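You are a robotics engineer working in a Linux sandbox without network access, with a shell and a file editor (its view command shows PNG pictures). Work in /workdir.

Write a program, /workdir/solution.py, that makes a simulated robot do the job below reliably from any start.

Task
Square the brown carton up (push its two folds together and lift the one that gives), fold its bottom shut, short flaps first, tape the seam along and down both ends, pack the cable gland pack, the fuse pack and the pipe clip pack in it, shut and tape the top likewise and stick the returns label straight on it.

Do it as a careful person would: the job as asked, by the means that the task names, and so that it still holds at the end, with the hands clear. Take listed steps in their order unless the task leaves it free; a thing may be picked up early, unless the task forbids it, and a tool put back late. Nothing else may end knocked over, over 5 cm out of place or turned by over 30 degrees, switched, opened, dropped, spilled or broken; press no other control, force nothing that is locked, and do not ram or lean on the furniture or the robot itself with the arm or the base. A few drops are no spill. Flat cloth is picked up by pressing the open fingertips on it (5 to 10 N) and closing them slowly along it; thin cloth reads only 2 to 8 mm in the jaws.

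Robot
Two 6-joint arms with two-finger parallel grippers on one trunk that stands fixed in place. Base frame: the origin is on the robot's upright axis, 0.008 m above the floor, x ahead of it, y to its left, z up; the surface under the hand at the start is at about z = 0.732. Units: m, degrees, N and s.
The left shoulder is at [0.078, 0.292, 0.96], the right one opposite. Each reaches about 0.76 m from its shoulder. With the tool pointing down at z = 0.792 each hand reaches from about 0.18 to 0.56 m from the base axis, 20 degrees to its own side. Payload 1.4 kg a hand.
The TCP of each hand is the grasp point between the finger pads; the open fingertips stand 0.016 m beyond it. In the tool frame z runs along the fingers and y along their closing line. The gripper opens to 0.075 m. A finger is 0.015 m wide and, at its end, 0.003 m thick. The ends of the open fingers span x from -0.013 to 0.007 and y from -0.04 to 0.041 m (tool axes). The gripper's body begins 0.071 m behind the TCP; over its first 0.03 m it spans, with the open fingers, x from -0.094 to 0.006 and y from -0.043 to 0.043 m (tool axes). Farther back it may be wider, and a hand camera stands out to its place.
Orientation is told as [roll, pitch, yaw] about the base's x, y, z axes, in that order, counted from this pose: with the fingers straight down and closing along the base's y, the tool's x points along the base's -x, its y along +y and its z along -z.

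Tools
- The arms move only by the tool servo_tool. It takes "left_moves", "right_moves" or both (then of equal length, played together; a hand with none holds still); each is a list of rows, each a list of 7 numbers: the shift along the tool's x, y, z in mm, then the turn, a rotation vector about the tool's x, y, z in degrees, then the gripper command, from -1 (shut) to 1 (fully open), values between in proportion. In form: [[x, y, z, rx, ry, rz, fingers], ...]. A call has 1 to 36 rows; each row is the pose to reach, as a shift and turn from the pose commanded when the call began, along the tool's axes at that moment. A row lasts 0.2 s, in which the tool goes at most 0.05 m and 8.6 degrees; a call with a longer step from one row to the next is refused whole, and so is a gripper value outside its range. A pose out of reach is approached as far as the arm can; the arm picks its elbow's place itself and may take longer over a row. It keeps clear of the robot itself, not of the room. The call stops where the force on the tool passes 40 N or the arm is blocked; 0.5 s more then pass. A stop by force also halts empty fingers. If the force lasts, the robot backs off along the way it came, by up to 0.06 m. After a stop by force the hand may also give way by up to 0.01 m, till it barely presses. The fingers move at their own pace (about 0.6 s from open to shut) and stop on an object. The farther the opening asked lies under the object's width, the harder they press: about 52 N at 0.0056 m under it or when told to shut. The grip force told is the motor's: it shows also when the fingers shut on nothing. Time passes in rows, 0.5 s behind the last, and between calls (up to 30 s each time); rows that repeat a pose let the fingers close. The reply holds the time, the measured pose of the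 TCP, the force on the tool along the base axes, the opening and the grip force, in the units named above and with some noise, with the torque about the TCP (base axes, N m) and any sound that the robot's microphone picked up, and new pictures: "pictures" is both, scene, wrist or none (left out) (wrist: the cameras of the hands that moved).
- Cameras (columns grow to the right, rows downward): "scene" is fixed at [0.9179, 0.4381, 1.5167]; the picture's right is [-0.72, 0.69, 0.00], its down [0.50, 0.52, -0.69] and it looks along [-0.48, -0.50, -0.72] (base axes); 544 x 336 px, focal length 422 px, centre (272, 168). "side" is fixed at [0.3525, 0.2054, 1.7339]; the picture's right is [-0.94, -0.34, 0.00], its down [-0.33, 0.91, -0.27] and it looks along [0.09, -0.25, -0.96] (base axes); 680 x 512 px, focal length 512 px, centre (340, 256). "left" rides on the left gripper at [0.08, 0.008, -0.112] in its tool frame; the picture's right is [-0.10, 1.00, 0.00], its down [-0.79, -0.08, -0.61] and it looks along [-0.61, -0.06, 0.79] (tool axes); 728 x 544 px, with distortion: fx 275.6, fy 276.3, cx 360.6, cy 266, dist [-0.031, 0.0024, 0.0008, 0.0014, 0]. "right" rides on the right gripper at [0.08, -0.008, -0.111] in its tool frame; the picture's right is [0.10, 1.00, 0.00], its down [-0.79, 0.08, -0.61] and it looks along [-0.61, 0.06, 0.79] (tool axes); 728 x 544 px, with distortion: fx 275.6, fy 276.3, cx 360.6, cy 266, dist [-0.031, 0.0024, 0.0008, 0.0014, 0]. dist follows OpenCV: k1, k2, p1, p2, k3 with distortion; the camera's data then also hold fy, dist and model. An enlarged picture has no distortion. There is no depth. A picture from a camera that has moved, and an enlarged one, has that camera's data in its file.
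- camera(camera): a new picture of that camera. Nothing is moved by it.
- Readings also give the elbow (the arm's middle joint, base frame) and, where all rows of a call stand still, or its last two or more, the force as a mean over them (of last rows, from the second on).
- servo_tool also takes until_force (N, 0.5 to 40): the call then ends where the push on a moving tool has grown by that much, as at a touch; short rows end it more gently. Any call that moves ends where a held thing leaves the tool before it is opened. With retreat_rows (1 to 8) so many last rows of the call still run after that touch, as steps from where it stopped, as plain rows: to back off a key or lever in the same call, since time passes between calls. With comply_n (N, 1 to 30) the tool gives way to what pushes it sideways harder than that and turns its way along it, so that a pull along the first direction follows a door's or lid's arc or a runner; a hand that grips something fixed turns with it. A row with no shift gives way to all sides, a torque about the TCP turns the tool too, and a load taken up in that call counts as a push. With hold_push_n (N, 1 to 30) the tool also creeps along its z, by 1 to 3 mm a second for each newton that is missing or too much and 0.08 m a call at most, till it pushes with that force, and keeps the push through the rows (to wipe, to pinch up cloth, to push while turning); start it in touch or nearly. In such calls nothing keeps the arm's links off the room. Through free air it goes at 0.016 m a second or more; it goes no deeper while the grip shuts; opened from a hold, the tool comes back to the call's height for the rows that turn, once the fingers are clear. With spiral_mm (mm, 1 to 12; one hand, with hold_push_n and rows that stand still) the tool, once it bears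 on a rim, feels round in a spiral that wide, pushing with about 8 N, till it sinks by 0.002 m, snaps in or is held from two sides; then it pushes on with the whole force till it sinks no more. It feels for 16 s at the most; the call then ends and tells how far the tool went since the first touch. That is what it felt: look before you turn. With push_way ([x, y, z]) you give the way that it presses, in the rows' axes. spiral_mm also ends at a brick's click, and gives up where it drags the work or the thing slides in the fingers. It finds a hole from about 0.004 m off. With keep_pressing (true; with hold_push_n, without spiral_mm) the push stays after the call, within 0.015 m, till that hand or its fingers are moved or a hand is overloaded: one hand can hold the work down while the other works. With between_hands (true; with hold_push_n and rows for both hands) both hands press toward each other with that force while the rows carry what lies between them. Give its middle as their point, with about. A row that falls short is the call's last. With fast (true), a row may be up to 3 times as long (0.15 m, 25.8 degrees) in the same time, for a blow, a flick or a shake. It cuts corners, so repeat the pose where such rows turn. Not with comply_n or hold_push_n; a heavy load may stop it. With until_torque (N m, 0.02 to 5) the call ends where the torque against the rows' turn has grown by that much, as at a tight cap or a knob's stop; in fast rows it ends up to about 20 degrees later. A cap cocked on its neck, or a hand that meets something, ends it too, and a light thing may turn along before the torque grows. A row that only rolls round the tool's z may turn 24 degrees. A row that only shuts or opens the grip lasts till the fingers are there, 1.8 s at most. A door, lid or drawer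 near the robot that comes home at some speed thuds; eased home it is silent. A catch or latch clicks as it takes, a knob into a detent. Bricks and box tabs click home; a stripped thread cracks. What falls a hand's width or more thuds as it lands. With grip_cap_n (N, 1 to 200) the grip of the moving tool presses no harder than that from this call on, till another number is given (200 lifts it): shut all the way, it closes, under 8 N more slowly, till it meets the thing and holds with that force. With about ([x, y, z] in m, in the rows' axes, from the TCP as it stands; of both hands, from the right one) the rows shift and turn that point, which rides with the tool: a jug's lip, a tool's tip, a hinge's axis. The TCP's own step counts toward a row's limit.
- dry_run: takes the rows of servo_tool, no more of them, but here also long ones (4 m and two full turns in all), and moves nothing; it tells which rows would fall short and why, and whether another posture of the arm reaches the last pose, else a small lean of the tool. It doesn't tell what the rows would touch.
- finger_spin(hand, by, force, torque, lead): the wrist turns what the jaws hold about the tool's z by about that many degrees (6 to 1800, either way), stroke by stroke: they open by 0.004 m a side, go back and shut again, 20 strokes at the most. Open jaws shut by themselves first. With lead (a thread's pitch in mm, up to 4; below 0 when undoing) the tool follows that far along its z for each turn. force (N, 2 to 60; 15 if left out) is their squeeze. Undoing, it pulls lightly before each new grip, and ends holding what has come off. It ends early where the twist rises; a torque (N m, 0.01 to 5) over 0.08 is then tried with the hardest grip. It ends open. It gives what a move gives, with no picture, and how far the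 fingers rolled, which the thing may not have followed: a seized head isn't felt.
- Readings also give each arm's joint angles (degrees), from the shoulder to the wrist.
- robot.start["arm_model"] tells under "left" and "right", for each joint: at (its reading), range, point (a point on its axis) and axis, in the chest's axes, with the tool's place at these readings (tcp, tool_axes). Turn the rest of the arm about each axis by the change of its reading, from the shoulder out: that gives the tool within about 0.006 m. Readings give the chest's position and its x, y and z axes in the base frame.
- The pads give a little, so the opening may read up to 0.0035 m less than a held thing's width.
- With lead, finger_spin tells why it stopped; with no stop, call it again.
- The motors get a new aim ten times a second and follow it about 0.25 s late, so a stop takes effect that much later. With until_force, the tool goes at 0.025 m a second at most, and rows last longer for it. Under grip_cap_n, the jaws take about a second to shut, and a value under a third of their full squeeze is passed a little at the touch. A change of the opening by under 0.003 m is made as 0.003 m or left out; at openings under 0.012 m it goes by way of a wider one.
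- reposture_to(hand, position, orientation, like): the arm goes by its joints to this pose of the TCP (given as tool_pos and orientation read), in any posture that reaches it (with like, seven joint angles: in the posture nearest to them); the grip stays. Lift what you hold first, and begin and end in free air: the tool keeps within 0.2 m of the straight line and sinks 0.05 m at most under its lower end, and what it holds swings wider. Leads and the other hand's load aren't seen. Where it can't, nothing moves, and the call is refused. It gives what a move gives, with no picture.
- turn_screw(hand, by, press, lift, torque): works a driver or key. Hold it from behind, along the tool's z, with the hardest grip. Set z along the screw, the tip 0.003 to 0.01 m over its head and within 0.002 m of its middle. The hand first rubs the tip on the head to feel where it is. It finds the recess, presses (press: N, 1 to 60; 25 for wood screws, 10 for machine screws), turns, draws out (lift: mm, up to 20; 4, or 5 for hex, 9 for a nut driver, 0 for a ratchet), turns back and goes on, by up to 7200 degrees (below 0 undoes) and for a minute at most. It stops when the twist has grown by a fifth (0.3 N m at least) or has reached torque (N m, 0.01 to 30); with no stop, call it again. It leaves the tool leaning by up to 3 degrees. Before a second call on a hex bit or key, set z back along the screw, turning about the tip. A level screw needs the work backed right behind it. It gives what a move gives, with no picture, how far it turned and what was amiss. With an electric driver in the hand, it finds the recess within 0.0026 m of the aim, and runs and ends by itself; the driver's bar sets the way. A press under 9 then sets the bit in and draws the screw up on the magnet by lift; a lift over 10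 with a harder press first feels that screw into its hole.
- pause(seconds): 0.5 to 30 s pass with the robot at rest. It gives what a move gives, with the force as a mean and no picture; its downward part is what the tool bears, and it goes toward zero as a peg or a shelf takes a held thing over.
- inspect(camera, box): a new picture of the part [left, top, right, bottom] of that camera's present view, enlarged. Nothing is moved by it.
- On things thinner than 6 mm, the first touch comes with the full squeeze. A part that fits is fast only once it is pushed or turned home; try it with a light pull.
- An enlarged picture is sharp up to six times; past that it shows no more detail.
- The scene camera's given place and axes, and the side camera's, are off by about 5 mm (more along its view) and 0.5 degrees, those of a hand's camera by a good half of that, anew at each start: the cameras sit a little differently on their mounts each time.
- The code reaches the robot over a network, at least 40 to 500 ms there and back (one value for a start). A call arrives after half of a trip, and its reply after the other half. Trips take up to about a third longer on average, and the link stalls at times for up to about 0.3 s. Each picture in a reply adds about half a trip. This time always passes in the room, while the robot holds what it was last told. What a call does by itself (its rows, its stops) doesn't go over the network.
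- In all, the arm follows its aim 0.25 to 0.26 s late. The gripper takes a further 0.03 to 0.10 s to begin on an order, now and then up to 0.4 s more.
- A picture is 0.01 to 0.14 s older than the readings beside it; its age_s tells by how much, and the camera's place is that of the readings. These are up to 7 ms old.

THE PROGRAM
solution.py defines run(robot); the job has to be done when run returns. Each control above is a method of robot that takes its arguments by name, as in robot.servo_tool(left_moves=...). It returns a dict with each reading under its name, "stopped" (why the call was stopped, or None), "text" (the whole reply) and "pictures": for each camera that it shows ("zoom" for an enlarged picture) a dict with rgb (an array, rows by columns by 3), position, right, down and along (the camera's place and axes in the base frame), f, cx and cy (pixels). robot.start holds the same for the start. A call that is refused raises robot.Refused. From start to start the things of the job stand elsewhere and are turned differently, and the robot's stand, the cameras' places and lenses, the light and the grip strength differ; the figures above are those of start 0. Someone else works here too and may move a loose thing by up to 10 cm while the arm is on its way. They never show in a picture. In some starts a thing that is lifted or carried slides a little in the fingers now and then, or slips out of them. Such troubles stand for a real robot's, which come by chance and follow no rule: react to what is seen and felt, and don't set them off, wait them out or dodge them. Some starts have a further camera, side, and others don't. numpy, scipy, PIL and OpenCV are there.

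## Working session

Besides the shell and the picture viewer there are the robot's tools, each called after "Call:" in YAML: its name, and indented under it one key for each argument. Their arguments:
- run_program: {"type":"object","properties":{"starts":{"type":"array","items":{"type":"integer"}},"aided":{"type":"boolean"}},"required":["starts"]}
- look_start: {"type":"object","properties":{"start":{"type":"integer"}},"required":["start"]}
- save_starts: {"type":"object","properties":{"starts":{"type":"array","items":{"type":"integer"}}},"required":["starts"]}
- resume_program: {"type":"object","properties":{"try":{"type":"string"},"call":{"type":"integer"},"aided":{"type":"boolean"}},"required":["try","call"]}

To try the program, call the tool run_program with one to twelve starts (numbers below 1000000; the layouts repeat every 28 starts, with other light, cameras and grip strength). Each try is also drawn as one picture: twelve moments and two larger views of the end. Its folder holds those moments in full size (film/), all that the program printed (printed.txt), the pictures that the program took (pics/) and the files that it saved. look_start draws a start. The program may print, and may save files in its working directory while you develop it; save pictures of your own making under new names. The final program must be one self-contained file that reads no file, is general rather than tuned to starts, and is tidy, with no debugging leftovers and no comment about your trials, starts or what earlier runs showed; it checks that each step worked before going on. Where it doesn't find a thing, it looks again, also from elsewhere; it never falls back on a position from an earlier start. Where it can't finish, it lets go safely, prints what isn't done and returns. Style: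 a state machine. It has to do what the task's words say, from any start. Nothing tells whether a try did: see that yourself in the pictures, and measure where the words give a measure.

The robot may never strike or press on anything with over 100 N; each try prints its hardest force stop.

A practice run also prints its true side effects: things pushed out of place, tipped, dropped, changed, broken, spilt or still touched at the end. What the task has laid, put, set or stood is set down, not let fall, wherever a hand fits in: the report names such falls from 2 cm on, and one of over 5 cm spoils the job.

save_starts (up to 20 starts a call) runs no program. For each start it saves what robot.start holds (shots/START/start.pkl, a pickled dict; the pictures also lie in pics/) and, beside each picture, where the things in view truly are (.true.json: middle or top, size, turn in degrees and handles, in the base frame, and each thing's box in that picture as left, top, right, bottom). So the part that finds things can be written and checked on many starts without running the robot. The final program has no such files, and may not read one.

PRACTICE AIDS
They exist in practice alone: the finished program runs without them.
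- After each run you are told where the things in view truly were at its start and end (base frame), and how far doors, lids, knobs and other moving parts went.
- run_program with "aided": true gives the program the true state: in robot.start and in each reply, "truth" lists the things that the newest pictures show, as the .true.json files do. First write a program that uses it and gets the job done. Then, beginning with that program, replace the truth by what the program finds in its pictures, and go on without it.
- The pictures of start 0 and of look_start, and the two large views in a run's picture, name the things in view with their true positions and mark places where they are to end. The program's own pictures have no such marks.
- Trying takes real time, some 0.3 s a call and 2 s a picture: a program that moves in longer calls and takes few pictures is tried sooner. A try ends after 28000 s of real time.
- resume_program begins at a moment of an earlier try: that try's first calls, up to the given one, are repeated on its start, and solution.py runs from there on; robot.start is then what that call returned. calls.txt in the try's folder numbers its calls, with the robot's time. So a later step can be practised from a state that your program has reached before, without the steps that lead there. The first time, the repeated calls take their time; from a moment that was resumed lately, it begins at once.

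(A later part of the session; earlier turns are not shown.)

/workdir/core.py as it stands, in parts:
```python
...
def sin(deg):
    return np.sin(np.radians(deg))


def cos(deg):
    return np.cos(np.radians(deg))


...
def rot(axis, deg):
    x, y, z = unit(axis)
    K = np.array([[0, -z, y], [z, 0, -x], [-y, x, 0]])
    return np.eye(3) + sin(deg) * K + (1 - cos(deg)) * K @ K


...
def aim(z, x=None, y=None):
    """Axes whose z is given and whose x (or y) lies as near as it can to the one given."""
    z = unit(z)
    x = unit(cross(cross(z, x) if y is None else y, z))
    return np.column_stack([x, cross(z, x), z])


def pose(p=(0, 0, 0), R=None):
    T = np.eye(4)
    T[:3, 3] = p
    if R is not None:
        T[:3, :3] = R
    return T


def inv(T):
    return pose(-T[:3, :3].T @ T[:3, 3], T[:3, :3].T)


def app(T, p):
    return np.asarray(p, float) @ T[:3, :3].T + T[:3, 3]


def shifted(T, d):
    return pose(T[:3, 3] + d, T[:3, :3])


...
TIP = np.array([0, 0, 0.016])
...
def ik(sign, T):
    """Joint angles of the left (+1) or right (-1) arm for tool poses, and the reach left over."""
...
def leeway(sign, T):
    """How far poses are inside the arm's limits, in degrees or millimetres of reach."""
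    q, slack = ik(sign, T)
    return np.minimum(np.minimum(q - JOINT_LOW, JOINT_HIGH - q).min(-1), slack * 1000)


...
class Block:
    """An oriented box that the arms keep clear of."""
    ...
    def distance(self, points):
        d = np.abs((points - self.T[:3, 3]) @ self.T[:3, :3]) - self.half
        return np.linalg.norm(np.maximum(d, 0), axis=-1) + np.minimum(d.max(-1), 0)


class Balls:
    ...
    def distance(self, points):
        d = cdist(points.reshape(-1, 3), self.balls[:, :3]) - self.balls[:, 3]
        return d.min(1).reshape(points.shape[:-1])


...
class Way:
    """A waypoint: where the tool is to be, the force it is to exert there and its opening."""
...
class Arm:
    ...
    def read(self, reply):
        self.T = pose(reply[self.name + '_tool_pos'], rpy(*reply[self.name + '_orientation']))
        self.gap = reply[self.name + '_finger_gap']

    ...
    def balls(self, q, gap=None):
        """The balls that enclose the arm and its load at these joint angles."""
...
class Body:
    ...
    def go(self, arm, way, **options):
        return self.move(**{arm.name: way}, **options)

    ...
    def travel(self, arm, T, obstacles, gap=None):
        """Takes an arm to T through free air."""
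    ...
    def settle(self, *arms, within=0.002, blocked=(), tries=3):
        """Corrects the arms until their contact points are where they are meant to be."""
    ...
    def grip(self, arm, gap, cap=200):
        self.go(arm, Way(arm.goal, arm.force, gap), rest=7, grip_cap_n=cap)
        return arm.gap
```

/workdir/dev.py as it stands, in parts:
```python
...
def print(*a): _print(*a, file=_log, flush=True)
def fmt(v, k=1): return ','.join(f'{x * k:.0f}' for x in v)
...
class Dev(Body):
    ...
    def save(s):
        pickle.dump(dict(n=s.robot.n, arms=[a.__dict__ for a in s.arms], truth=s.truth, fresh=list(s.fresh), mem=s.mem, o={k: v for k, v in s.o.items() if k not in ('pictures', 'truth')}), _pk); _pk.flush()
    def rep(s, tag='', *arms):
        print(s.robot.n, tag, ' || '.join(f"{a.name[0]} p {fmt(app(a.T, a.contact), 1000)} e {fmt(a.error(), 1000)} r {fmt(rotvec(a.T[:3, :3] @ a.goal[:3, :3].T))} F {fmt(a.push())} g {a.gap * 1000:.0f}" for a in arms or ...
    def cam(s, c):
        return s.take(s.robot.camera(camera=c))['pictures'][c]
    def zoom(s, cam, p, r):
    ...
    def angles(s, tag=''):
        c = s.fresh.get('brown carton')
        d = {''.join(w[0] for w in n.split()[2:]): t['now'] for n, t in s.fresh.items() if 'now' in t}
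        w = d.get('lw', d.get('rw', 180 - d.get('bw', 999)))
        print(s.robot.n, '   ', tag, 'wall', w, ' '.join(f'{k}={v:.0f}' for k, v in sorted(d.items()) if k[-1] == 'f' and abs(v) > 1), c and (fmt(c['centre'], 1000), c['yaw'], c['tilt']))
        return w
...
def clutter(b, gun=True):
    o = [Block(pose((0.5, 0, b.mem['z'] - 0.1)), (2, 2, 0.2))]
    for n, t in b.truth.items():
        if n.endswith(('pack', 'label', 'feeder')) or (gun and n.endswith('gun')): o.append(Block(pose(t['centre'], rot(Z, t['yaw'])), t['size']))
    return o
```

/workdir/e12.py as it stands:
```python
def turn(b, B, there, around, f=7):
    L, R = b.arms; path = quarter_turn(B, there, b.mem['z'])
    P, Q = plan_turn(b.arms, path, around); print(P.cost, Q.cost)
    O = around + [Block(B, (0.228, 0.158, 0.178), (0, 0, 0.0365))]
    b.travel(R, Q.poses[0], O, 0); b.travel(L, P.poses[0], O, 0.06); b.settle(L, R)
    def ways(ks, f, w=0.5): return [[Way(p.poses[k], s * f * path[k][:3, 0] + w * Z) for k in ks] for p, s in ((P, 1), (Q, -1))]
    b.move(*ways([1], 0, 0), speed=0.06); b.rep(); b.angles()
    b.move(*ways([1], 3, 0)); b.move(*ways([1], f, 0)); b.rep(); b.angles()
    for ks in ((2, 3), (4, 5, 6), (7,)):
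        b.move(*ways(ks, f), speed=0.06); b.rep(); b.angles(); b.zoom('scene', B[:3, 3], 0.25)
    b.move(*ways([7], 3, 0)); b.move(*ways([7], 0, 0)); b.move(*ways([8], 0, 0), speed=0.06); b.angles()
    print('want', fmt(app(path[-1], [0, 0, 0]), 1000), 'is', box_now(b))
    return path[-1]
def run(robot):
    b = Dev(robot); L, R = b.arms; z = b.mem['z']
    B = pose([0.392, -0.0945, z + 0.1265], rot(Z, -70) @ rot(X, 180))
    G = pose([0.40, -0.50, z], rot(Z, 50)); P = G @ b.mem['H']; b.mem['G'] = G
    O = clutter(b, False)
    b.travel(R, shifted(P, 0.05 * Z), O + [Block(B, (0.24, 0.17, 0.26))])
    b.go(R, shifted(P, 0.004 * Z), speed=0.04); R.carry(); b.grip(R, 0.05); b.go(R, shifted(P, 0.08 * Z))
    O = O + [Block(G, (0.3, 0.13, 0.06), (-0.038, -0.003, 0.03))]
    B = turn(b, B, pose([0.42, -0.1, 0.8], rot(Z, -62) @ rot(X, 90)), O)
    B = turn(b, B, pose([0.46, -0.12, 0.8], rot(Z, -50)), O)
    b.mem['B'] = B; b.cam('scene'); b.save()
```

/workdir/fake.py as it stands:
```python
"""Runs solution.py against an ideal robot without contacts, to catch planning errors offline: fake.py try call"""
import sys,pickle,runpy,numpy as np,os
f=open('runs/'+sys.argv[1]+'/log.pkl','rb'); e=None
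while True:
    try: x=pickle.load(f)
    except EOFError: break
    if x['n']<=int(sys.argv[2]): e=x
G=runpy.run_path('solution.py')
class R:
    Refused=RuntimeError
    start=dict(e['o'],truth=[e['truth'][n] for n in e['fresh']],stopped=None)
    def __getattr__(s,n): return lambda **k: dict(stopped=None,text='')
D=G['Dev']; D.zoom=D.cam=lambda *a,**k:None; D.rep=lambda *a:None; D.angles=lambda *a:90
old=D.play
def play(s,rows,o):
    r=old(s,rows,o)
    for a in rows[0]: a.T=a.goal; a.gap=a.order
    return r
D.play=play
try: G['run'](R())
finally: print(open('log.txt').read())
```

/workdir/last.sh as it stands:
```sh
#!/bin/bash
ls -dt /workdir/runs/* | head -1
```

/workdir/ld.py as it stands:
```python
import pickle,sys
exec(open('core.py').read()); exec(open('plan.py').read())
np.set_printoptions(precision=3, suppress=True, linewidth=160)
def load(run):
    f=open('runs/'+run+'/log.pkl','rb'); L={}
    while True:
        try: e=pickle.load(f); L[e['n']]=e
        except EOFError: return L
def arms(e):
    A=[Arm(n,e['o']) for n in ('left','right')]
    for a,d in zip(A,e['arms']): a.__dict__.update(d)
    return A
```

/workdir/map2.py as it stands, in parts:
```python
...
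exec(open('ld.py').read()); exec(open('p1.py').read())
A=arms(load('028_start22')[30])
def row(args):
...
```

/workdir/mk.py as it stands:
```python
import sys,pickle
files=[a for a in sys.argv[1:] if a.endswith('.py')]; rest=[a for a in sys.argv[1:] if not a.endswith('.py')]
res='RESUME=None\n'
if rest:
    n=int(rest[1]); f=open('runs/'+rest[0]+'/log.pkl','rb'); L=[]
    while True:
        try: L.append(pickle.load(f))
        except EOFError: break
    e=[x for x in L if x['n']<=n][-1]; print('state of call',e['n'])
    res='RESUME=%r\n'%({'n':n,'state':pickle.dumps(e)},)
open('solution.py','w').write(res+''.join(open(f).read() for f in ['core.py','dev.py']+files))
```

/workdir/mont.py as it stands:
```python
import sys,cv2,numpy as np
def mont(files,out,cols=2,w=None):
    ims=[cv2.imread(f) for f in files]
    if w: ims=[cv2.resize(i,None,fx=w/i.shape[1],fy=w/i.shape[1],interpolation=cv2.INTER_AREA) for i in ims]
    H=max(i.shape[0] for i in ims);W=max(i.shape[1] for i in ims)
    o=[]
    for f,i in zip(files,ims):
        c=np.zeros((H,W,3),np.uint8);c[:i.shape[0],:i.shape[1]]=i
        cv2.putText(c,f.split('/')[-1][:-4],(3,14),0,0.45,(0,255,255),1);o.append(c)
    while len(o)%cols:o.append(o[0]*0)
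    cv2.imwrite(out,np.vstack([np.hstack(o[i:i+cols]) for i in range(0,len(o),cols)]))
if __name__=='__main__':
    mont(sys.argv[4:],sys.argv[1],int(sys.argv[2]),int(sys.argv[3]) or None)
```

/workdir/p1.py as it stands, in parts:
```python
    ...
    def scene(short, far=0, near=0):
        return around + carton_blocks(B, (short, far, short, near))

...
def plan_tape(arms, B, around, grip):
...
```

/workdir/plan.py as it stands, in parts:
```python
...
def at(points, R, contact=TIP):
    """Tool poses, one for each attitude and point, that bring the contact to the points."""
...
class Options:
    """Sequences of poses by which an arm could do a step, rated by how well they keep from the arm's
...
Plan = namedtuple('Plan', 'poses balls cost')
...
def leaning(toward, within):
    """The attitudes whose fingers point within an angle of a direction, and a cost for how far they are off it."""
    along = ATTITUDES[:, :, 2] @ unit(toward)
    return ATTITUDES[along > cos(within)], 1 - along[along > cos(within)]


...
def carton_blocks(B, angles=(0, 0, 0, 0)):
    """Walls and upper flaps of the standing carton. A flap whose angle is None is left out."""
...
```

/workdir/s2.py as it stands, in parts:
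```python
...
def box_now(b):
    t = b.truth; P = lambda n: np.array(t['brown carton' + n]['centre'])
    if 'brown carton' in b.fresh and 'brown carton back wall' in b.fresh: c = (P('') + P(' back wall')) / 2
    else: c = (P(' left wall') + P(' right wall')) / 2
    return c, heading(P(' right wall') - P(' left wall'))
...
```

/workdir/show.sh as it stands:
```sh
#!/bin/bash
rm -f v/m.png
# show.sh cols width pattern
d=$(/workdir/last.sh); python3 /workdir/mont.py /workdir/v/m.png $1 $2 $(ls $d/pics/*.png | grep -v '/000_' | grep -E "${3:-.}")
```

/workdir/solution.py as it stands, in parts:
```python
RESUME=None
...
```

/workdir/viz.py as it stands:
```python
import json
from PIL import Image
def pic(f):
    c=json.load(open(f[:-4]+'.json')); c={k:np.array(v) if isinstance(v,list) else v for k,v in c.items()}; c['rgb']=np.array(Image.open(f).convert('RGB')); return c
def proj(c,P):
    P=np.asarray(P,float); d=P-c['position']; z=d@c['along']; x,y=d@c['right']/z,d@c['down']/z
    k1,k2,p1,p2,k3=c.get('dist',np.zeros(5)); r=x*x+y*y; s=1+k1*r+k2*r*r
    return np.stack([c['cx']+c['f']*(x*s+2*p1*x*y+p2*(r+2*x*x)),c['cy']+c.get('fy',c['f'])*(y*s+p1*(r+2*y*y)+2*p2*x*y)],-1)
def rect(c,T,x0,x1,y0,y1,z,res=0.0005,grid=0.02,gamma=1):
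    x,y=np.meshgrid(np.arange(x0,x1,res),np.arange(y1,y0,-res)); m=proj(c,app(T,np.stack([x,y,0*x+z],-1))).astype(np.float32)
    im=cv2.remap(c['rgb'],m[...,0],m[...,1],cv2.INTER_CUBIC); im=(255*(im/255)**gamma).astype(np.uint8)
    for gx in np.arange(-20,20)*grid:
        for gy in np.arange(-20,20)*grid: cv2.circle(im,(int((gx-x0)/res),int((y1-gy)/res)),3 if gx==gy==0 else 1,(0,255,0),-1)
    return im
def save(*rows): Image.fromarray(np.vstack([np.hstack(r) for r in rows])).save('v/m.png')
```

```bash
cd /workdir && cat $(./last.sh)/log.txt | cut -c1-140
```

```text
end [ 0.  0. -1.] shortwall z 9.0 d 1.5 F 1.1/10.3 d 2.1 F 2.5/10.4 d 2.7 F 3.9/10.3
end [ 0.  0. -1.] longwall z 12.2 d 2.2 F 1.0/11.1 d 3.2 F 2.4/11.5 d 3.7 F 3.8/11.3
end [ 0.  0. -1.] shortflap z 9.1 d 1.3 F 0.8/11.3 d 2.4 F 2.1/11.8 d 2.9 F 3.5/12.1
-x26 [-0.4 -0.1 -0.9] shortwall z 9.7 d 1.7 F 1.0/8.4 d 2.2 F 2.1/8.6 d 2.5 F 3.7/8.9
!! reach 27 left [ 33.  87.  14. 100.  73.  37.]
SHORT 27 left  row 1 (row 1: joint 4 at its end (1 is at the shoulder); short by 0.024 m and 1.0 degrees)
!! reach 28 left [38. 88. 14. 97. 71. 43.]
!! reach 29 left [38. 92. 14. 89. 76. 43.]
!! reach 30 left [38. 92. 14. 88. 76. 43.]
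!! reach 31 left [37. 91. 14. 87. 77. 43.]
-x26 [-0.4 -0.1 -0.9] longwall z 11.0 d 1.2 F -19.6/21.0 d 2.5 F -18.4/22.0 d 2.8 F -17.0/21.9
!! reach 32 left [38. 86. 14. 98. 71. 43.]
!! reach 33 left [38. 86. 14. 99. 72. 42.]
-x26 [-0.4 -0.1 -0.9] shortflap z 8.3 d 1.6 F -28.3/43.6 d 2.6 F -26.9/43.7 d 3.0 F -25.3/43.5
+x20 [ 0.3  0.  -0.9] shortwall z 9.9 d 1.1 F -8.8/-13.5 d 2.3 F -7.7/-14.4 d 17.3 F -11.4/-23.8
+x20 [ 0.3  0.  -0.9] longwall z 14.4 d 0.5 F -8.5/-7.5 d 1.2 F -7.1/-7.7 d 9.1 F -7.3/-10.3
SHORT 52 left  row 3 (row 3: the arm would meet the robot's body; short by 0.007 m and 0.0 degrees)
SHORT 53 left  row 1 (row 1: the arm would meet the robot's body; short by 0.037 m and 2.0 degrees)
SHORT 54 left  row 1 (row 1: the arm would meet the robot's body; short by 0.036 m and 1.0 degrees)
SHORT 55 left  row 1 (row 1: the arm would meet the robot's body; short by 0.037 m and 2.0 degrees)
+x20 [ 0.3  0.  -0.9] shortflap z 29.0 d -0.1 F 0.0/-0.0 d -0.1 F 0.0/-0.0 d -0.1 F 0.0/-0.0
SHORT 56 left  row 1 (row 1: the arm would meet the robot's body; short by 0.039 m and 2.0 degrees)
side40 [ 0.1 -0.6 -0.8] shortwall z 8.3 d 0.8 F 2.1/6.8 d 1.9 F 3.5/7.4 d 13.0 F 3.5/6.6
side40 [ 0.1 -0.6 -0.8] longwall z 12.2 d 1.1 F 2.1/9.5 d 4.9 F 3.2/9.2 d 15.6 F 3.3/8.4
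SHORT 70 left  row 2 (row 2: the arm would meet the robot's body; short by 0.007 m and 0.0 degrees)
SHORT 71 left  row 1 (row 1: the arm would meet the robot's body; short by 0.04 m and 6.0 degrees)
SHORT 72 left  row 1 (row 1: the arm would meet the robot's body; short by 0.042 m and 7.0 degrees)
SHORT 73 left  row 1 (row 1: the arm would meet the robot's body; short by 0.047 m and 8.0 degrees)
side40 [ 0.1 -0.6 -0.8] shortflap z 25.8 d 0.0 F 0.0/-0.0 d 0.0 F 0.0/-0.0 d 0.0 F 0.0/-0.0
SHORT 74 left  row 1 (row 1: the arm would meet the robot's body; short by 0.042 m and 6.0 degrees)
74      wall 2.0  ('422,15,744', -84.0, 0)
```

```bash
cd /workdir && python3 - <<'EOF'
exec(open('ld.py').read())
L=load('058_start22'); last=None
for n,e in L.items():
    c=e['truth']['brown carton']['centre']
    if c!=last: print(n,c); last=c
s=open('e12.py').read()
s=s[:s.index('def run')].replace("((2, 3), (4, 5, 6), (7,))","((2,), (3,), (4,), (5,), (6,), (7,))").replace("; b.zoom('scene', B[:3, 3], 0.25)","")+'''def run(robot):
    b = Dev(robot); L, R = b.arms; z = b.mem['z']
    B = pose([0.509, -0.079, z + 0.079], rot(Z, -50) @ rot(X, 90))
    O = clutter(b, False) + [Block(b.mem['G'], (0.3, 0.13, 0.06), (-0.038, -0.003, 0.03))]
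    B = turn(b, B, pose([0.46, -0.12, 0.8], rot(Z, -50)), O)
    b.mem['B'] = B; b.cam('scene'); b.save()
'''
open('e12.py','w').write(s)
EOF
python3 mk.py plan.py p1.py p2.py s2.py e12.py 057_start22 210 && python3 fake.py 057_start22 210 | cut -c1-100
```

```text
1 [0.388, 0.018, 0.744]
32 [0.387, 0.018, 0.744]
42 [0.388, 0.018, 0.744]
43 [0.39, 0.018, 0.744]
44 [0.389, 0.018, 0.744]
49 [0.396, 0.019, 0.744]
60 [0.397, 0.019, 0.744]
61 [0.408, 0.019, 0.744]
64 [0.409, 0.017, 0.744]
66 [0.412, 0.016, 0.744]
67 [0.423, 0.015, 0.744]
68 [0.422, 0.015, 0.744]
state of call 210
1.889337106777706 1.540252133436503
want 460,-120,794 is (array([ 0.508, -0.079,  0.821]), np.float64(-49.53777250790666))
```

Call:
resume_program:
  try: "057_start22"
  call: 210
  aided: true

```text
start 22: the program ran to its end; ended at 544 s after 16 calls; force stops 0; side effects: none; picture: runs/059_start22/film.png
truly, at the start (base frame, m): brown carton middle [0.388, 0.018, 0.744], turned -83.0 degrees; cable gland pack middle [0.334, 0.222, 0.762], turned -67.0 degrees; brown carton inside top [0.344, 0.013, 0.821], turned -83.0 degrees; fuse pack middle [0.437, 0.199, 0.752], turned -172.0 degrees; pipe clip pack middle [0.287, 0.366, 0.761], turned -46.0 degrees; returns label middle [0.553, 0.252, 0.817], turned -97.0 degrees; brown carton front bottom flap middle [0.3, 0.008, 0.744], turned to 0.0 degrees (shut 90.0, open 0.0); brown carton left bottom flap middle [0.299, 0.043, 0.751], turned to 0.0 degrees (shut 90.0, open 0.0); brown carton back bottom flap middle [0.318, -0.141, 0.753], turned to 0.0 degrees (shut 90.0, open 0.0); brown carton right bottom flap middle [0.326, -0.176, 0.747], turned to -0.0 degrees (shut 90.0, open 0.0); brown carton left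 wall middle [0.384, 0.053, 0.751], turned to 2.0 degrees (shut 90.0, open 0.0); brown carton back wall middle [0.406, -0.13, 0.753], turned to 178.0 degrees (shut 90.0, open 0.0); brown carton right wall middle [0.411, -0.166, 0.747], turned to 2.0 degrees (shut 90.0, open 0.0); brown carton front top flap middle [0.476, 0.029, 0.744], turned to 0.0 degrees (shut 90.0, open 0.0); brown carton left top flap middle [0.468, 0.064, 0.751], turned to 0.0 degrees (shut 90.0, open 0.0); brown carton back top flap middle [0.494, -0.12, 0.753], turned to 0.0 degrees (shut 90.0, open 0.0)
truly, at the end (base frame, m): brown carton middle [0.533, -0.063, 0.795], turned -54.0 degrees; cable gland pack middle [0.334, 0.222, 0.762], turned -67.0 degrees; fuse pack middle [0.437, 0.199, 0.752], turned -172.0 degrees; pipe clip pack middle [0.287, 0.366, 0.761], turned -46.0 degrees; returns label middle [0.553, 0.252, 0.817], turned -97.0 degrees; brown carton right wall middle [0.539, -0.202, 0.795], turned to 87.4 degrees (shut 90.0, open 0.0); brown carton left wall middle [0.407, -0.02, 0.795], turned to 87.4 degrees (shut 90.0, open 0.0); brown carton right top flap middle [0.538, -0.201, 0.88], turned to 1.4 degrees (shut 90.0, open 0.0); brown carton right bottom flap middle [0.515, -0.171, 0.748], turned to 89.9 degrees (shut 90.0, open 0.0); brown carton left top flap middle [0.407, -0.021, 0.88], turned to 0.5 degrees (shut 90.0, open 0.0); brown carton left bottom flap middle [0.431, -0.05, 0.748], turned to 89.9 degrees (shut 90.0, open 0.0); brown carton back wall middle [0.413, -0.159, 0.795], turned to 92.6 degrees (shut 90.0, open 0.0); brown carton back bottom flap middle [0.444, -0.136, 0.744], turned to 90.2 degrees (shut 90.0, open 0.0); brown carton front bottom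 flap middle [0.503, -0.086, 0.744], turned to 89.8 degrees (shut 90.0, open 0.0); brown carton back top flap middle [0.413, -0.158, 0.884], turned to 1.1 degrees (shut 90.0, open 0.0); brown carton front top flap middle [0.533, -0.064, 0.884], turned to 1.2 degrees (shut 90.0, open 0.0)
truly, parts that move: brown carton front bottom flap turns from 90 (shut) to 0 (open) degrees: 0 at the start, 0 to 89.9 on the way, 89.8 at the end; brown carton left bottom flap turns from 90 (shut) to 0 (open) degrees: 0 at the start, 0 to 90 on the way, 89.9 at the end; brown carton back bottom flap turns from 90 (shut) to 0 (open) degrees: 0 at the start, 0 to 90.3 on the way, 90.2 at the end; brown carton right bottom flap turns from 90 (shut) to 0 (open) degrees: -0 at the start, -0 to 90 on the way, 89.9 at the end; brown carton left wall turns from 90 (shut) to 0 (open) degrees: 2 at the start, 2 to 87.5 on the way, 87.4 at the end; brown carton back wall turns from 90 (shut) to 0 (open) degrees: 178 at the start, 92.5 to 178 on the way, 92.6 at the end; brown carton right wall turns from 90 (shut) to 0 (open) degrees: 2 at the start, 2 to 87.5 on the way, 87.4 at the end; brown carton front top flap turns from 90 (shut) to 0 (open) degrees: 0 at the start, 0 to 1.3 on the way, 1.2 at the end
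```

```bash
cd /workdir && cat $(./last.sh)/log.txt | cut -c1-140
```

```text
1.889337106777706 1.540252133436503
214  l p 436,12,818 e -0,1,0 r 0,0,-0 F -2,1,1 g 60 || r p 579,-171,820 e 0,-1,-1 r 0,-0,-0 F 0,1,-1 g 0
214      wall 87.5 bbf=90 btf=1 fbf=90 lbf=90 rbf=90 rtf=1 ('518,-66,898', -49.0, 180)
216  l p 437,10,818 e 0,-1,-1 r 0,0,-0 F 1,-4,1 g 60 || r p 574,-167,819 e -5,2,-2 r 0,1,0 F -4,5,-0 g 0
216      wall 87.5 bbf=90 btf=1 fbf=90 lbf=90 rbf=90 rtf=1 ('521,-62,898', -52.0, 180)
217  l p 428,2,849 e -0,-3,1 r -0,-1,-1 F 6,-6,-1 g 60 || r p 568,-173,851 e -3,3,-2 r -0,1,0 F -5,4,1 g 0
217      wall 87.5 bbf=90 btf=1 fbf=90 lbf=90 rbf=90 rtf=1 ('550,-41,900', -52.0, 147)
218  l p 415,-9,854 e -0,-3,1 r -0,-0,-1 F 2,-2,3 g 60 || r p 557,-182,855 e -3,3,-4 r -0,1,0 F -5,4,2 g 0
218      wall 87.5 bbf=90 btf=1 ftf=1 lbf=90 rbf=90 rtf=1 ('552,-45,803', -53.0, 85)
219  l p 411,-20,861 e 6,-4,13 r -1,-3,-1 F 4,-5,0 g 60 || r p 550,-193,850 e -1,-1,-5 r -1,0,0 F -5,5,2 g 0
219      wall 87.5 bbf=90 btf=1 fbf=90 ftf=1 lbf=90 rbf=90 rtf=1 ('537,-58,793', -53.0, 75)
220  l p 393,-29,834 e 2,-3,5 r -1,-1,-0 F 4,-5,1 g 60 || r p 539,-199,837 e -1,3,0 r -0,-0,0 F -5,4,2 g 0
220      wall 87.5 bbf=90 btf=1 fbf=90 ftf=1 lbf=90 rbf=90 rtf=1 ('532,-59,795', -53.0, 84)
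221  l p 389,-36,816 e 5,-3,14 r -2,-2,-0 F 4,-6,-0 g 60 || r p 537,-204,827 e 4,4,18 r 2,-2,1 F -5,5,-2 g 0
221      wall 87.5 bbf=90 btf=1 fbf=90 ftf=1 lbf=90 rbf=90 rtf=1 ('533,-61,795', -53.0, 90)
222  l p 391,-37,815 e 7,-4,23 r -3,-3,-1 F 5,-8,-2 g 60 || r p 539,-206,819 e 5,2,20 r 2,-3,1 F -5,6,-3 g 0
222      wall 87.5 bbf=90 btf=1 fbf=90 ftf=1 lbf=90 rbf=90 rtf=1 ('535,-64,795', -53.0, 90)
225      wall 87.4 bbf=90 btf=1 fbf=90 ftf=1 lbf=90 rbf=90 rtf=1 ('533,-63,795', -54.0, 90)
want 460,-120,794 is (array([ 0.473, -0.111,  0.795]), np.float64(-54.0475719999007))
```

```bash
cd /workdir
cat > t.py <<'EOF'
exec(open('ld.py').read())
A=arms(load('028_start22')[30])
rng=np.random.default_rng(0)
size=np.array([0.1,0.054,0.04])
C=np.array([(x,y,z) for x in(-1,1) for y in(-1,1) for z in(-1,1)])*size/2
def ev(arm,B,v,drop):
    x,y,yaw,pitch,roll,lam,off=v.T
    P=np.tile(np.eye(4),(len(v),1,1)); P[:,:3,:3]=Rotation.from_euler('ZYX',np.c_[yaw,pitch,roll],degrees=True).as_matrix(); P[:,:3,3]=np.c_[x,y,0*x-0.045+0.02+drop]
    G=np.tile(np.eye(4),(len(v),1,1)); G[:,:3,:3]=Rotation.from_euler('Y',lam[:,None],degrees=True).as_matrix()@np.diag([1,-1,-1.]); G[:,:3,3]=np.c_[off,0*x,0*x+0.006]-G[:,:3,:3]@TIP
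    T=B@P@G; free=leeway(arm.sign,T); bl=arm.balls(ik(arm.sign,T)[0],0.06)
    room=np.min([(o.distance(bl[...,:3])-bl[...,3]).min(1) for o in carton_blocks(B)],0)
    c=np.swapaxes(P[:,:3,:3]@C.T,1,2)+P[:,None,:3,3]
    room=np.minimum(room,([0.108,0.073]-np.abs(c[...,:2])).min((1,2)))
    return np.minimum(np.minimum(room,(free-5)/1000),c[...,2].min(1)+0.045+0.02)
for x,y,yaw in ((.43,-.03,-50),(.43,-.03,-80),(.47,-.11,-50),(.47,-.11,-80),(.52,-.11,-50)):
  B=pose([x,y,0.795],rot(Z,yaw))
  for arm in A:
   for drop in (0.018,0.035):
    out=[]
    for name,(x0,x1,y0,y1,ys) in dict(far=(.05,.06,-.04,.04,(0,180)),near=(-.06,-.05,-.04,.04,(0,180)),yp=(-.05,.05,.03,.05,(0,180)),ym=(-.05,.05,-.05,-.03,(0,180)),cfar=(.06,.08,-.02,.02,(90,270)),cmid=(-.005,.005,-.02,.02,(90,270)),cnear=(-.08,-.06,-.02,.02,(90,270))).items():
      best=-1
      for y_ in ys:
        lo=np.array([x0,y0,y_-10,-25,-28,-20,-.03]); hi=np.array([x1,y1,y_+10,25,28,35,.03])
        v=rng.uniform(lo,hi,(1500,7))
        for it in range(5):
            s=ev(arm,B,v,drop); e=v[np.argsort(-s)[:20]]; v=np.clip(np.repeat(e,20,0)+rng.normal(0,1,(400,7))*(hi-lo)*0.1*0.7**it,lo,hi)
        best=max(best,s.max())
      out.append('%s %3.0f'%(name,best*1000))
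    print(x,y,yaw,arm.name[0],drop,*out)
EOF
export OMP_NUM_THREADS=1; time python3 t.py
```

```text
0.43 -0.03 -50 l 0.018 far   6 near   8 yp  10 ym   7 cfar   9 cmid  10 cnear   8
0.43 -0.03 -50 l 0.035 far   6 near   8 yp  11 ym  11 cfar  15 cmid  19 cnear   8
0.43 -0.03 -50 r 0.018 far   8 near   8 yp  11 ym   6 cfar   7 cmid  11 cnear   9
0.43 -0.03 -50 r 0.035 far   8 near   8 yp  11 ym   7 cfar  15 cmid  19 cnear  14
0.43 -0.03 -80 l 0.018 far   7 near   8 yp  11 ym   8 cfar   9 cmid  11 cnear   7
0.43 -0.03 -80 l 0.035 far   7 near   8 yp  11 ym  11 cfar  14 cmid  19 cnear  14
0.43 -0.03 -80 r 0.018 far   8 near   6 yp  11 ym   7 cfar   8 cmid  11 cnear   8
0.43 -0.03 -80 r 0.035 far   8 near   7 yp  11 ym  10 cfar  14 cmid  19 cnear  14
0.47 -0.11 -50 l 0.018 far   6 near   6 yp   7 ym   9 cfar   0 cmid   8 cnear  -4
0.47 -0.11 -50 l 0.035 far   6 near   8 yp  11 ym  10 cfar   8 cmid  17 cnear  -4
0.47 -0.11 -50 r 0.018 far   8 near   8 yp  11 ym   7 cfar   8 cmid  11 cnear   8
0.47 -0.11 -50 r 0.035 far   8 near   8 yp  11 ym   9 cfar  15 cmid  19 cnear  16
0.47 -0.11 -80 l 0.018 far   6 near   5 yp   9 ym  -2 cfar  -2 cmid   7 cnear  -2
0.47 -0.11 -80 l 0.035 far   5 near   8 yp  11 ym   5 cfar   9 cmid  16 cnear   5
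0.47 -0.11 -80 r 0.018 far   8 near   8 yp  11 ym   5 cfar   8 cmid  11 cnear   8
0.47 -0.11 -80 r 0.035 far   8 near   8 yp  11 ym   8 cfar  15 cmid  19 cnear  15
0.52 -0.11 -50 l 0.018 far   4 near   2 yp   1 ym  -0 cfar  -3 cmid   6 cnear  -6
0.52 -0.11 -50 l 0.035 far   4 near   8 yp   8 ym   9 cfar  -3 cmid  13 cnear  -6
0.52 -0.11 -50 r 0.018 far   8 near   8 yp  11 ym   3 cfar   6 cmid  11 cnear   8
0.52 -0.11 -50 r 0.035 far   8 near   8 yp  11 ym   5 cfar  14 cmid  19 cnear  14
real	0m27.782s
user	0m27.103s
sys	0m0.556s
```

```bash
cd /workdir && sed -n '174,181p' runs/057_start22/calls.txt | cut -c1-100; python3 - <<'EOF'
exec(open('ld.py').read()); exec(open('viz.py').read())
e=load('057_start22')[178]
for n,t in e['truth'].items():
    if 'label' in n or 'goal' in n: print(t)
import glob
print(json.load(open(glob.glob('shots/22/pics/*scene.true.json')[0])).keys())
EOF
grep -l "leaflet" e*.py; ls runs | head -8
```

```text
174 462.1 s servo_tool
175 468.7 s servo_tool
176 470.6 s servo_tool
177 472.9 s servo_tool
178 474.3 s servo_tool
179 478.9 s servo_tool
180 481.6 s servo_tool
181 482.5 s servo_tool
{'name': 'returns label', 'centre': [0.553, 0.252, 0.817], 'size': [0.076, 0.114, 0.0], 'yaw': -97.0, 'tilt': 0, 'foot_top_z': [0.817, 0.818]}
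{'name': 'label feeder', 'centre': [0.579, 0.249, 0.78], 'size': [0.12, 0.118, 0.075], 'yaw': -97.0, 'tilt': 0, 'foot_top_z': [0.742, 0.817]}
dict_keys(['time_s', 'things'])
003_start0
003_start7
004_start4
004_start7
005_start6
006_start22
007_start15
008_start22
```

```bash
cd /workdir && cat > e14.py <<'EOF'
def label_grip(tilt, side, slant=0, depth=0.013):
    R = rot(Z, slant) @ aim([0, cos(tilt), -sin(tilt)], x=[side, 0, 0])
    return pose(np.array([0, -0.057 + depth, 0]) - R @ (TIP + [0.003, 0, 0]), R)
def lab(b, tag):
    t = b.fresh.get('returns label'); print(b.robot.n, tag, t and (fmt(t['centre'], 1000), fmt(t['size'], 1000), t['yaw'], t['tilt'], fmt(t['foot_top_z'], 1000)), 'gap %.1f' % (b.left.gap * 1000))
def run(robot):
    b = Dev(robot); L, R = b.arms; z = b.mem['z']
    B = pose([0.392, -0.0945, z + 0.1265], rot(Z, -70)); b.mem['B'] = B
    t = b.truth['returns label']; F = pose(t['centre'], rot(Z, t['yaw']))
    b.truth.pop('returns label')
    O = clutter(b, False) + carton_blocks(B, (90,) * 4)
    ways = [(t, s, a) for t in (15, 20, 25, 30, 35, 40, 45) for s in (1, -1) for a in (0,)]
    P = Options(L, [[F @ pose(d) @ label_grip(*w) for d in ((0, -0.035, 0.0), (0, 0, 0))] for w in ways], [O, O], 0.02, np.array([w[0] / 30 for w in ways])).best()
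    print(P.cost, P.poses[0][:3, :3], leeway(1, P.poses))
    b.zoom('scene', F[:3, 3], 0.1)
    b.travel(L, P.poses[0], O, 0.02); b.settle(L); b.cam('left')
    b.go(L, P.poses[1], speed=0.04); b.settle(L); b.zoom('scene', F[:3, 3], 0.1); lab(b, 'in')
    b.grip(L, 0, 20); lab(b, 'grip'); b.zoom('scene', F[:3, 3], 0.1); b.cam('left')
    for d in ((0, -0.005, 0.015), (0, -0.01, 0.04), (0, -0.02, 0.08), (0, -0.03, 0.14)):
        b.go(L, shifted(P.poses[1], F[:3, :3] @ d), speed=0.04); b.rep('', L); lab(b, d); b.zoom('scene', F[:3, 3] + d[2] / 2 * Z, 0.13)
    b.cam('left'); b.mem['LG'] = inv(F) @ P.poses[1]; b.save()
EOF
python3 mk.py plan.py p1.py p2.py s2.py e14.py 057_start22 178 && python3 fake.py 057_start22 178 | cut -c1-100 | head -5
```

```text
state of call 178
1.1365917021252372 [[-0.122 -0.496  0.86 ]
 [-0.993  0.061 -0.106]
 [ 0.    -0.866 -0.5  ]] [22.419 30.625]
180 in None gap 20.0
181 grip None gap 0.0
```

Call:
resume_program:
  try: "057_start22"
  call: 178
  aided: true

```text
start 22: the program ran to its end; ended at 503 s after 22 calls; force stops 0; side effects: pk label is still touched; picture: runs/060_start22/film.png
truly, at the start (base frame, m): brown carton middle [0.388, 0.018, 0.744], turned -83.0 degrees; cable gland pack middle [0.334, 0.222, 0.762], turned -67.0 degrees; brown carton inside top [0.344, 0.013, 0.821], turned -83.0 degrees; fuse pack middle [0.437, 0.199, 0.752], turned -172.0 degrees; pipe clip pack middle [0.287, 0.366, 0.761], turned -46.0 degrees; returns label middle [0.553, 0.252, 0.817], turned -97.0 degrees; brown carton front bottom flap middle [0.3, 0.008, 0.744], turned to 0.0 degrees (shut 90.0, open 0.0); brown carton left bottom flap middle [0.299, 0.043, 0.751], turned to 0.0 degrees (shut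 90.0, open 0.0); brown carton back bottom flap middle [0.318, -0.141, 0.753], turned to 0.0 degrees (shut 90.0, open 0.0); brown carton right bottom flap middle [0.326, -0.176, 0.747], turned to -0.0 degrees (shut 90.0, open 0.0); brown carton left wall middle [0.384, 0.053, 0.751], turned to 2.0 degrees (shut 90.0, open 0.0); brown carton back wall middle [0.406, -0.13, 0.753], turned to 178.0 degrees (shut 90.0, open 0.0); brown carton right wall middle [0.411, -0.166, 0.747], turned to 2.0 degrees (shut 90.0, open 0.0); brown carton front top flap middle [0.476, 0.029, 0.744], turned to 0.0 degrees (shut 90.0, open 0.0); brown carton left top flap middle [0.468, 0.064, 0.751], turned to 0.0 degrees (shut 90.0, open 0.0); brown carton back top flap middle [0.494, -0.12, 0.753], turned to 0.0 degrees (shut 90.0, open 0.0)
truly, at the end (base frame, m): brown carton middle [0.319, -0.118, 0.869], turned -70.0 degrees; cable gland pack middle [0.334, 0.222, 0.762], turned -67.0 degrees; brown carton inside top [0.391, -0.091, 0.913], turned -70.0 degrees; fuse pack middle [0.437, 0.199, 0.752], turned -172.0 degrees; pipe clip pack middle [0.287, 0.366, 0.761], turned -46.0 degrees; returns label middle [0.512, 0.26, 0.923], turned -93.0 degrees; blue tape gun middle [0.389, -0.525, 0.771], turned 49.0 degrees; label feeder middle [0.579, 0.249, 0.78], turned -97.0 degrees; brown carton left wall middle [0.353, 0.01, 0.869], turned to 87.4 degrees (shut 90.0, open 0.0); brown carton left bottom flap middle [0.365, -0.026, 0.916], turned to 90.0 degrees (shut 90.0, open 0.0); brown carton left top flap middle [0.353, 0.01, 0.784], turned to -0.0 degrees (shut 90.0, open 0.0); brown carton back wall middle [0.465, -0.071, 0.869], turned to 92.6 degrees (shut 90.0, open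 0.0); brown carton back bottom flap middle [0.429, -0.084, 0.919], turned to 90.3 degrees (shut 90.0, open 0.0); brown carton right wall middle [0.431, -0.199, 0.869], turned to 87.4 degrees (shut 90.0, open 0.0); brown carton right top flap middle [0.43, -0.2, 0.784], turned to -0.0 degrees (shut 90.0, open 0.0); brown carton back top flap middle [0.465, -0.071, 0.78], turned to 0.6 degrees (shut 90.0, open 0.0)
truly, parts that move: brown carton front bottom flap turns from 90 (shut) to 0 (open) degrees: 0 at the start, 0 to 89.9 on the way, 89.9 at the end; brown carton left bottom flap turns from 90 (shut) to 0 (open) degrees: 0 at the start, 0 to 90 on the way, 90 at the end; brown carton back bottom flap turns from 90 (shut) to 0 (open) degrees: 0 at the start, 0 to 90.3 on the way, 90.3 at the end; brown carton right bottom flap turns from 90 (shut) to 0 (open) degrees: -0 at the start, -0 to 90 on the way, 90 at the end; brown carton left wall turns from 90 (shut) to 0 (open) degrees: 2 at the start, 2 to 87.4 on the way, 87.4 at the end; brown carton back wall turns from 90 (shut) to 0 (open) degrees: 178 at the start, 92.6 to 178 on the way, 92.6 at the end; brown carton right wall turns from 90 (shut) to 0 (open) degrees: 2 at the start, 2 to 87.4 on the way, 87.4 at the end; brown carton front top flap turns from 90 (shut) to 0 (open) degrees: 0 at the start, 0 to 1.2 on the way, 1.2 at the end
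```

```bash
cd /workdir && cat $(./last.sh)/log.txt | cut -c1-140; ./show.sh 4 400 'zoom|left'
```

```text
1.1365917021252372 [[-0.122 -0.496  0.86 ]
 [-0.993  0.061 -0.106]
 [ 0.    -0.866 -0.5  ]] [22.419 30.625]
188 in ('553,252,817', '76,114,0', -97.0, 0, '817,818') gap 21.1
189 grip ('558,253,826', '76,114,0', -94.0, 1, '817,836') gap 0.4
192  l p 504,257,833 e -1,-4,1 r -0,-0,-1 F -3,1,1 g 0
192 (0, -0.005, 0.015) ('548,253,828', '76,114,0', -94.0, 1, '817,838') gap 0.4
194  l p 498,260,854 e -2,-2,-3 r 0,0,-1 F -1,0,0 g 0
194 (0, -0.01, 0.04) ('540,256,838', '76,114,0', -93.0, 21, '817,859') gap 0.4
196  l p 488,262,896 e -2,-1,-1 r 0,0,-0 F -2,1,1 g 0
196 (0, -0.02, 0.08) ('521,258,863', '76,114,0', -93.0, 43, '826,901') gap 0.4
198  l p 480,263,957 e -0,-1,-0 r 0,0,-0 F -3,1,2 g 0
198 (0, -0.03, 0.14) ('512,260,924', '76,114,0', -93.0, 44, '886,961') gap 0.4
```

View /workdir/v/m.png

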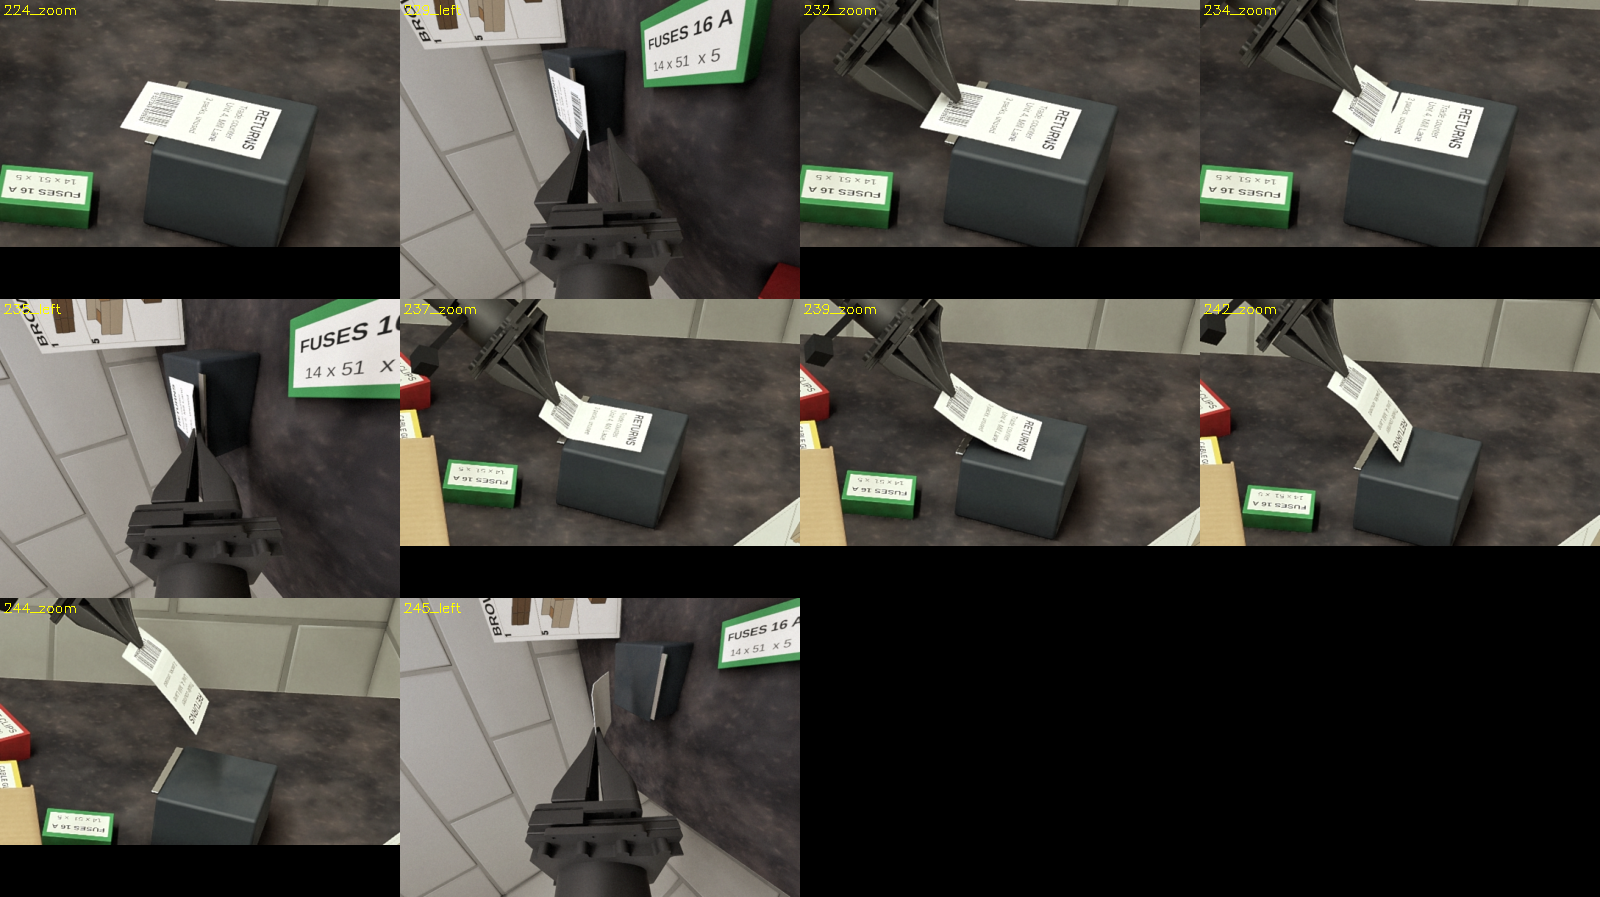

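```bash
cd /workdir && python3 - <<'EOF'
s=open('e14.py').read()
s=s[:s.index('def run')]+'''def run(robot):
    b = Dev(robot); L, R = b.arms; B = b.mem['B']; LG = b.mem['LG']; b.truth.pop('returns label')
    F = B @ pose([0, 0.03, 0.0525], rot(Z, -90)); O = clutter(b) + carton_blocks(B, (90,) * 4)
    path = [F @ pose([0, 0.1 * (1 - cos(a)), 0.1 * sin(a) + u]) @ LG for a, u in ((45, 0.03), (45, 0), (35, 0), (25, 0), (15, 0), (7, 0))]
    print(leeway(1, np.array(path)))
    A, off = leaning(-Z, 50)
    Q = Options(R, at([app(F, [0, y, u]) for y in (0.038, 0.005, -0.038) for u in (0.025, 0)], A), [O] * 6, 0, off).best(L.balls(ik(1, shifted(path[-1], -0.03 * B[:3, 0]))[0])).poses
    def see(tag): lab(b, tag); b.zoom('scene', F[:3, 3], 0.1)
    b.travel(L, path[0], O + [Block(B, (0.26, 0.2, 0.24))]); b.settle(L)
    b.go(L, path[1:4], speed=0.04); see('half'); b.go(L, path[4:], speed=0.04); see('laid')
    b.travel(R, Q[0], O, 0)
    for k in (0, 2):
        b.go(R, [Q[k], Q[k + 1], Way(Q[k + 1], -7 * Z)], speed=0.04, rest=3); see('pressed'); b.go(R, [Q[k + 1], Q[k]])
    b.grip(L, 0.012); see('open')
    for d in (0.01, 0.025, 0.05):
        b.go(L, shifted(path[-1], -d * B[:3, 0]), speed=0.03); b.rep('', L); see(d)
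    b.go(R, [Q[4], Q[5], Way(Q[5], -7 * Z), Q[5], Q[4]], speed=0.04); b.go(R, shifted(Q[4], [-0.1, 0, 0.05])); see('done'); b.angles()
'''
open('e15.py','w').write(s)
EOF
python3 mk.py plan.py p1.py p2.py s2.py e15.py 060_start22 200 && python3 fake.py 060_start22 200 | cut -c1-100 | head -3
```

```text
state of call 200
[50.187 50.187 50.931 51.542 51.979 52.178]
202 half None gap 0.0
203 laid None gap 0.0
```

Call:
resume_program:
  try: "060_start22"
  call: 200
  aided: true

```text
start 22: the program ran to its end; ended at 535 s after 24 calls; force stops 0; side effects: pk label is still touched; picture: runs/061_start22/film.png
truly, at the start (base frame, m): brown carton middle [0.388, 0.018, 0.744], turned -83.0 degrees; cable gland pack middle [0.334, 0.222, 0.762], turned -67.0 degrees; brown carton inside top [0.344, 0.013, 0.821], turned -83.0 degrees; fuse pack middle [0.437, 0.199, 0.752], turned -172.0 degrees; pipe clip pack middle [0.287, 0.366, 0.761], turned -46.0 degrees; returns label middle [0.553, 0.252, 0.817], turned -97.0 degrees; brown carton front bottom flap middle [0.3, 0.008, 0.744], turned to 0.0 degrees (shut 90.0, open 0.0); brown carton left bottom flap middle [0.299, 0.043, 0.751], turned to 0.0 degrees (shut 90.0, open 0.0); brown carton back bottom flap middle [0.318, -0.141, 0.753], turned to 0.0 degrees (shut 90.0, open 0.0); brown carton right bottom flap middle [0.326, -0.176, 0.747], turned to -0.0 degrees (shut 90.0, open 0.0); brown carton left wall middle [0.384, 0.053, 0.751], turned to 2.0 degrees (shut 90.0, open 0.0); brown carton back wall middle [0.406, -0.13, 0.753], turned to 178.0 degrees (shut 90.0, open 0.0); brown carton right wall middle [0.411, -0.166, 0.747], turned to 2.0 degrees (shut 90.0,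 open 0.0); brown carton front top flap middle [0.476, 0.029, 0.744], turned to 0.0 degrees (shut 90.0, open 0.0); brown carton left top flap middle [0.468, 0.064, 0.751], turned to 0.0 degrees (shut 90.0, open 0.0); brown carton back top flap middle [0.494, -0.12, 0.753], turned to 0.0 degrees (shut 90.0, open 0.0)
truly, at the end (base frame, m): brown carton middle [0.318, -0.085, 0.869], turned -60.0 degrees; cable gland pack middle [0.334, 0.222, 0.762], turned -67.0 degrees; brown carton inside top [0.385, -0.047, 0.913], turned -60.0 degrees; fuse pack middle [0.437, 0.199, 0.752], turned -172.0 degrees; pipe clip pack middle [0.287, 0.366, 0.761], turned -46.0 degrees; returns label middle [0.415, -0.03, 0.927], turned -147.0 degrees; brown carton left bottom flap middle [0.349, 0.014, 0.916], turned to 89.9 degrees (shut 90.0, open 0.0); brown carton back bottom flap middle [0.421, -0.033, 0.919], turned to 90.2 degrees (shut 90.0, open 0.0); brown carton left wall middle [0.331, 0.048, 0.869], turned to 87.4 degrees (shut 90.0, open 0.0); brown carton front bottom flap middle [0.351, -0.066, 0.92], turned to 89.8 degrees (shut 90.0, open 0.0); brown carton back wall middle [0.455, -0.015, 0.869], turned to 92.6 degrees (shut 90.0, open 0.0); brown carton right bottom flap middle [0.424, -0.113, 0.916], turned to 89.9 degrees (shut 90.0, open 0.0); brown carton left top flap middle [0.331, 0.048, 0.784], turned to -0.0 degrees (shut 90.0, open 0.0); brown carton back top flap middle [0.454, -0.015, 0.78], turned to 1.7 degrees (shut 90.0, open 0.0); brown carton right wall middle [0.442, -0.147, 0.869], turned to 87.4 degrees (shut 90.0, open 0.0); brown carton front top flap middle [0.318, -0.084, 0.78], turned to 0.4 degrees (shut 90.0, open 0.0)
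truly, parts that move: brown carton front bottom flap turns from 90 (shut) to 0 (open) degrees: 0 at the start, 0 to 89.9 on the way, 89.8 at the end; brown carton left bottom flap turns from 90 (shut) to 0 (open) degrees: 0 at the start, 0 to 90 on the way, 89.9 at the end; brown carton back bottom flap turns from 90 (shut) to 0 (open) degrees: 0 at the start, 0 to 90.3 on the way, 90.2 at the end; brown carton right bottom flap turns from 90 (shut) to 0 (open) degrees: -0 at the start, -0 to 90 on the way, 89.9 at the end; brown carton left wall turns from 90 (shut) to 0 (open) degrees: 2 at the start, 2 to 87.4 on the way, 87.4 at the end; brown carton back wall turns from 90 (shut) to 0 (open) degrees: 178 at the start, 92.6 to 178 on the way, 92.6 at the end; brown carton right wall turns from 90 (shut) to 0 (open) degrees: 2 at the start, 2 to 87.4 on the way, 87.4 at the end; brown carton front top flap turns from 90 (shut) to 0 (open) degrees: 0 at the start, 0 to 1.2 on the way, 0.4 at the end
```

```bash
cd /workdir && cat $(./last.sh)/log.txt | cut -c1-140; ./show.sh 5 320 'zoom'
```

```text
[50.187 50.187 50.931 51.542 51.979 52.178]
202 half ('424,-86,944', '76,114,0', -157.0, 23, '921,967') gap 0.4
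205 laid ('423,-81,931', '76,114,0', -157.0, 1, '921,942') gap 0.4
208 pressed ('424,-80,931', '76,114,0', -157.0, 0, '921,941') gap 0.4
211 pressed ('424,-80,931', '76,114,0', -157.0, 0, '921,941') gap 0.4
214 open ('423,-79,928', '76,114,0', -157.0, 0, '921,935') gap 12.5
216  l p 405,-34,932 e 0,-1,-1 r -0,-0,-0 F -0,1,1 g 12
216 0.01 ('421,-69,926', '76,114,0', -155.0, 7, '921,932') gap 12.5
218  l p 399,-20,934 e -1,-1,0 r -0,-0,-0 F -0,2,1 g 12
218 0.025 ('416,-54,927', '76,114,0', -153.0, 8, '921,934') gap 12.5
220  l p 391,3,931 e -0,-2,-2 r -0,0,-0 F -1,2,1 g 12
220 0.05 ('414,-30,927', '76,114,0', -147.0, 7, '921,933') gap 12.5
223 done ('415,-30,927', '76,114,0', -147.0, 0, '921,933') gap 12.5
224      wall 87.4 bbf=90 btf=2 fbf=90 lbf=90 rbf=90 ('318,-85,869', -60.0, 90)
```

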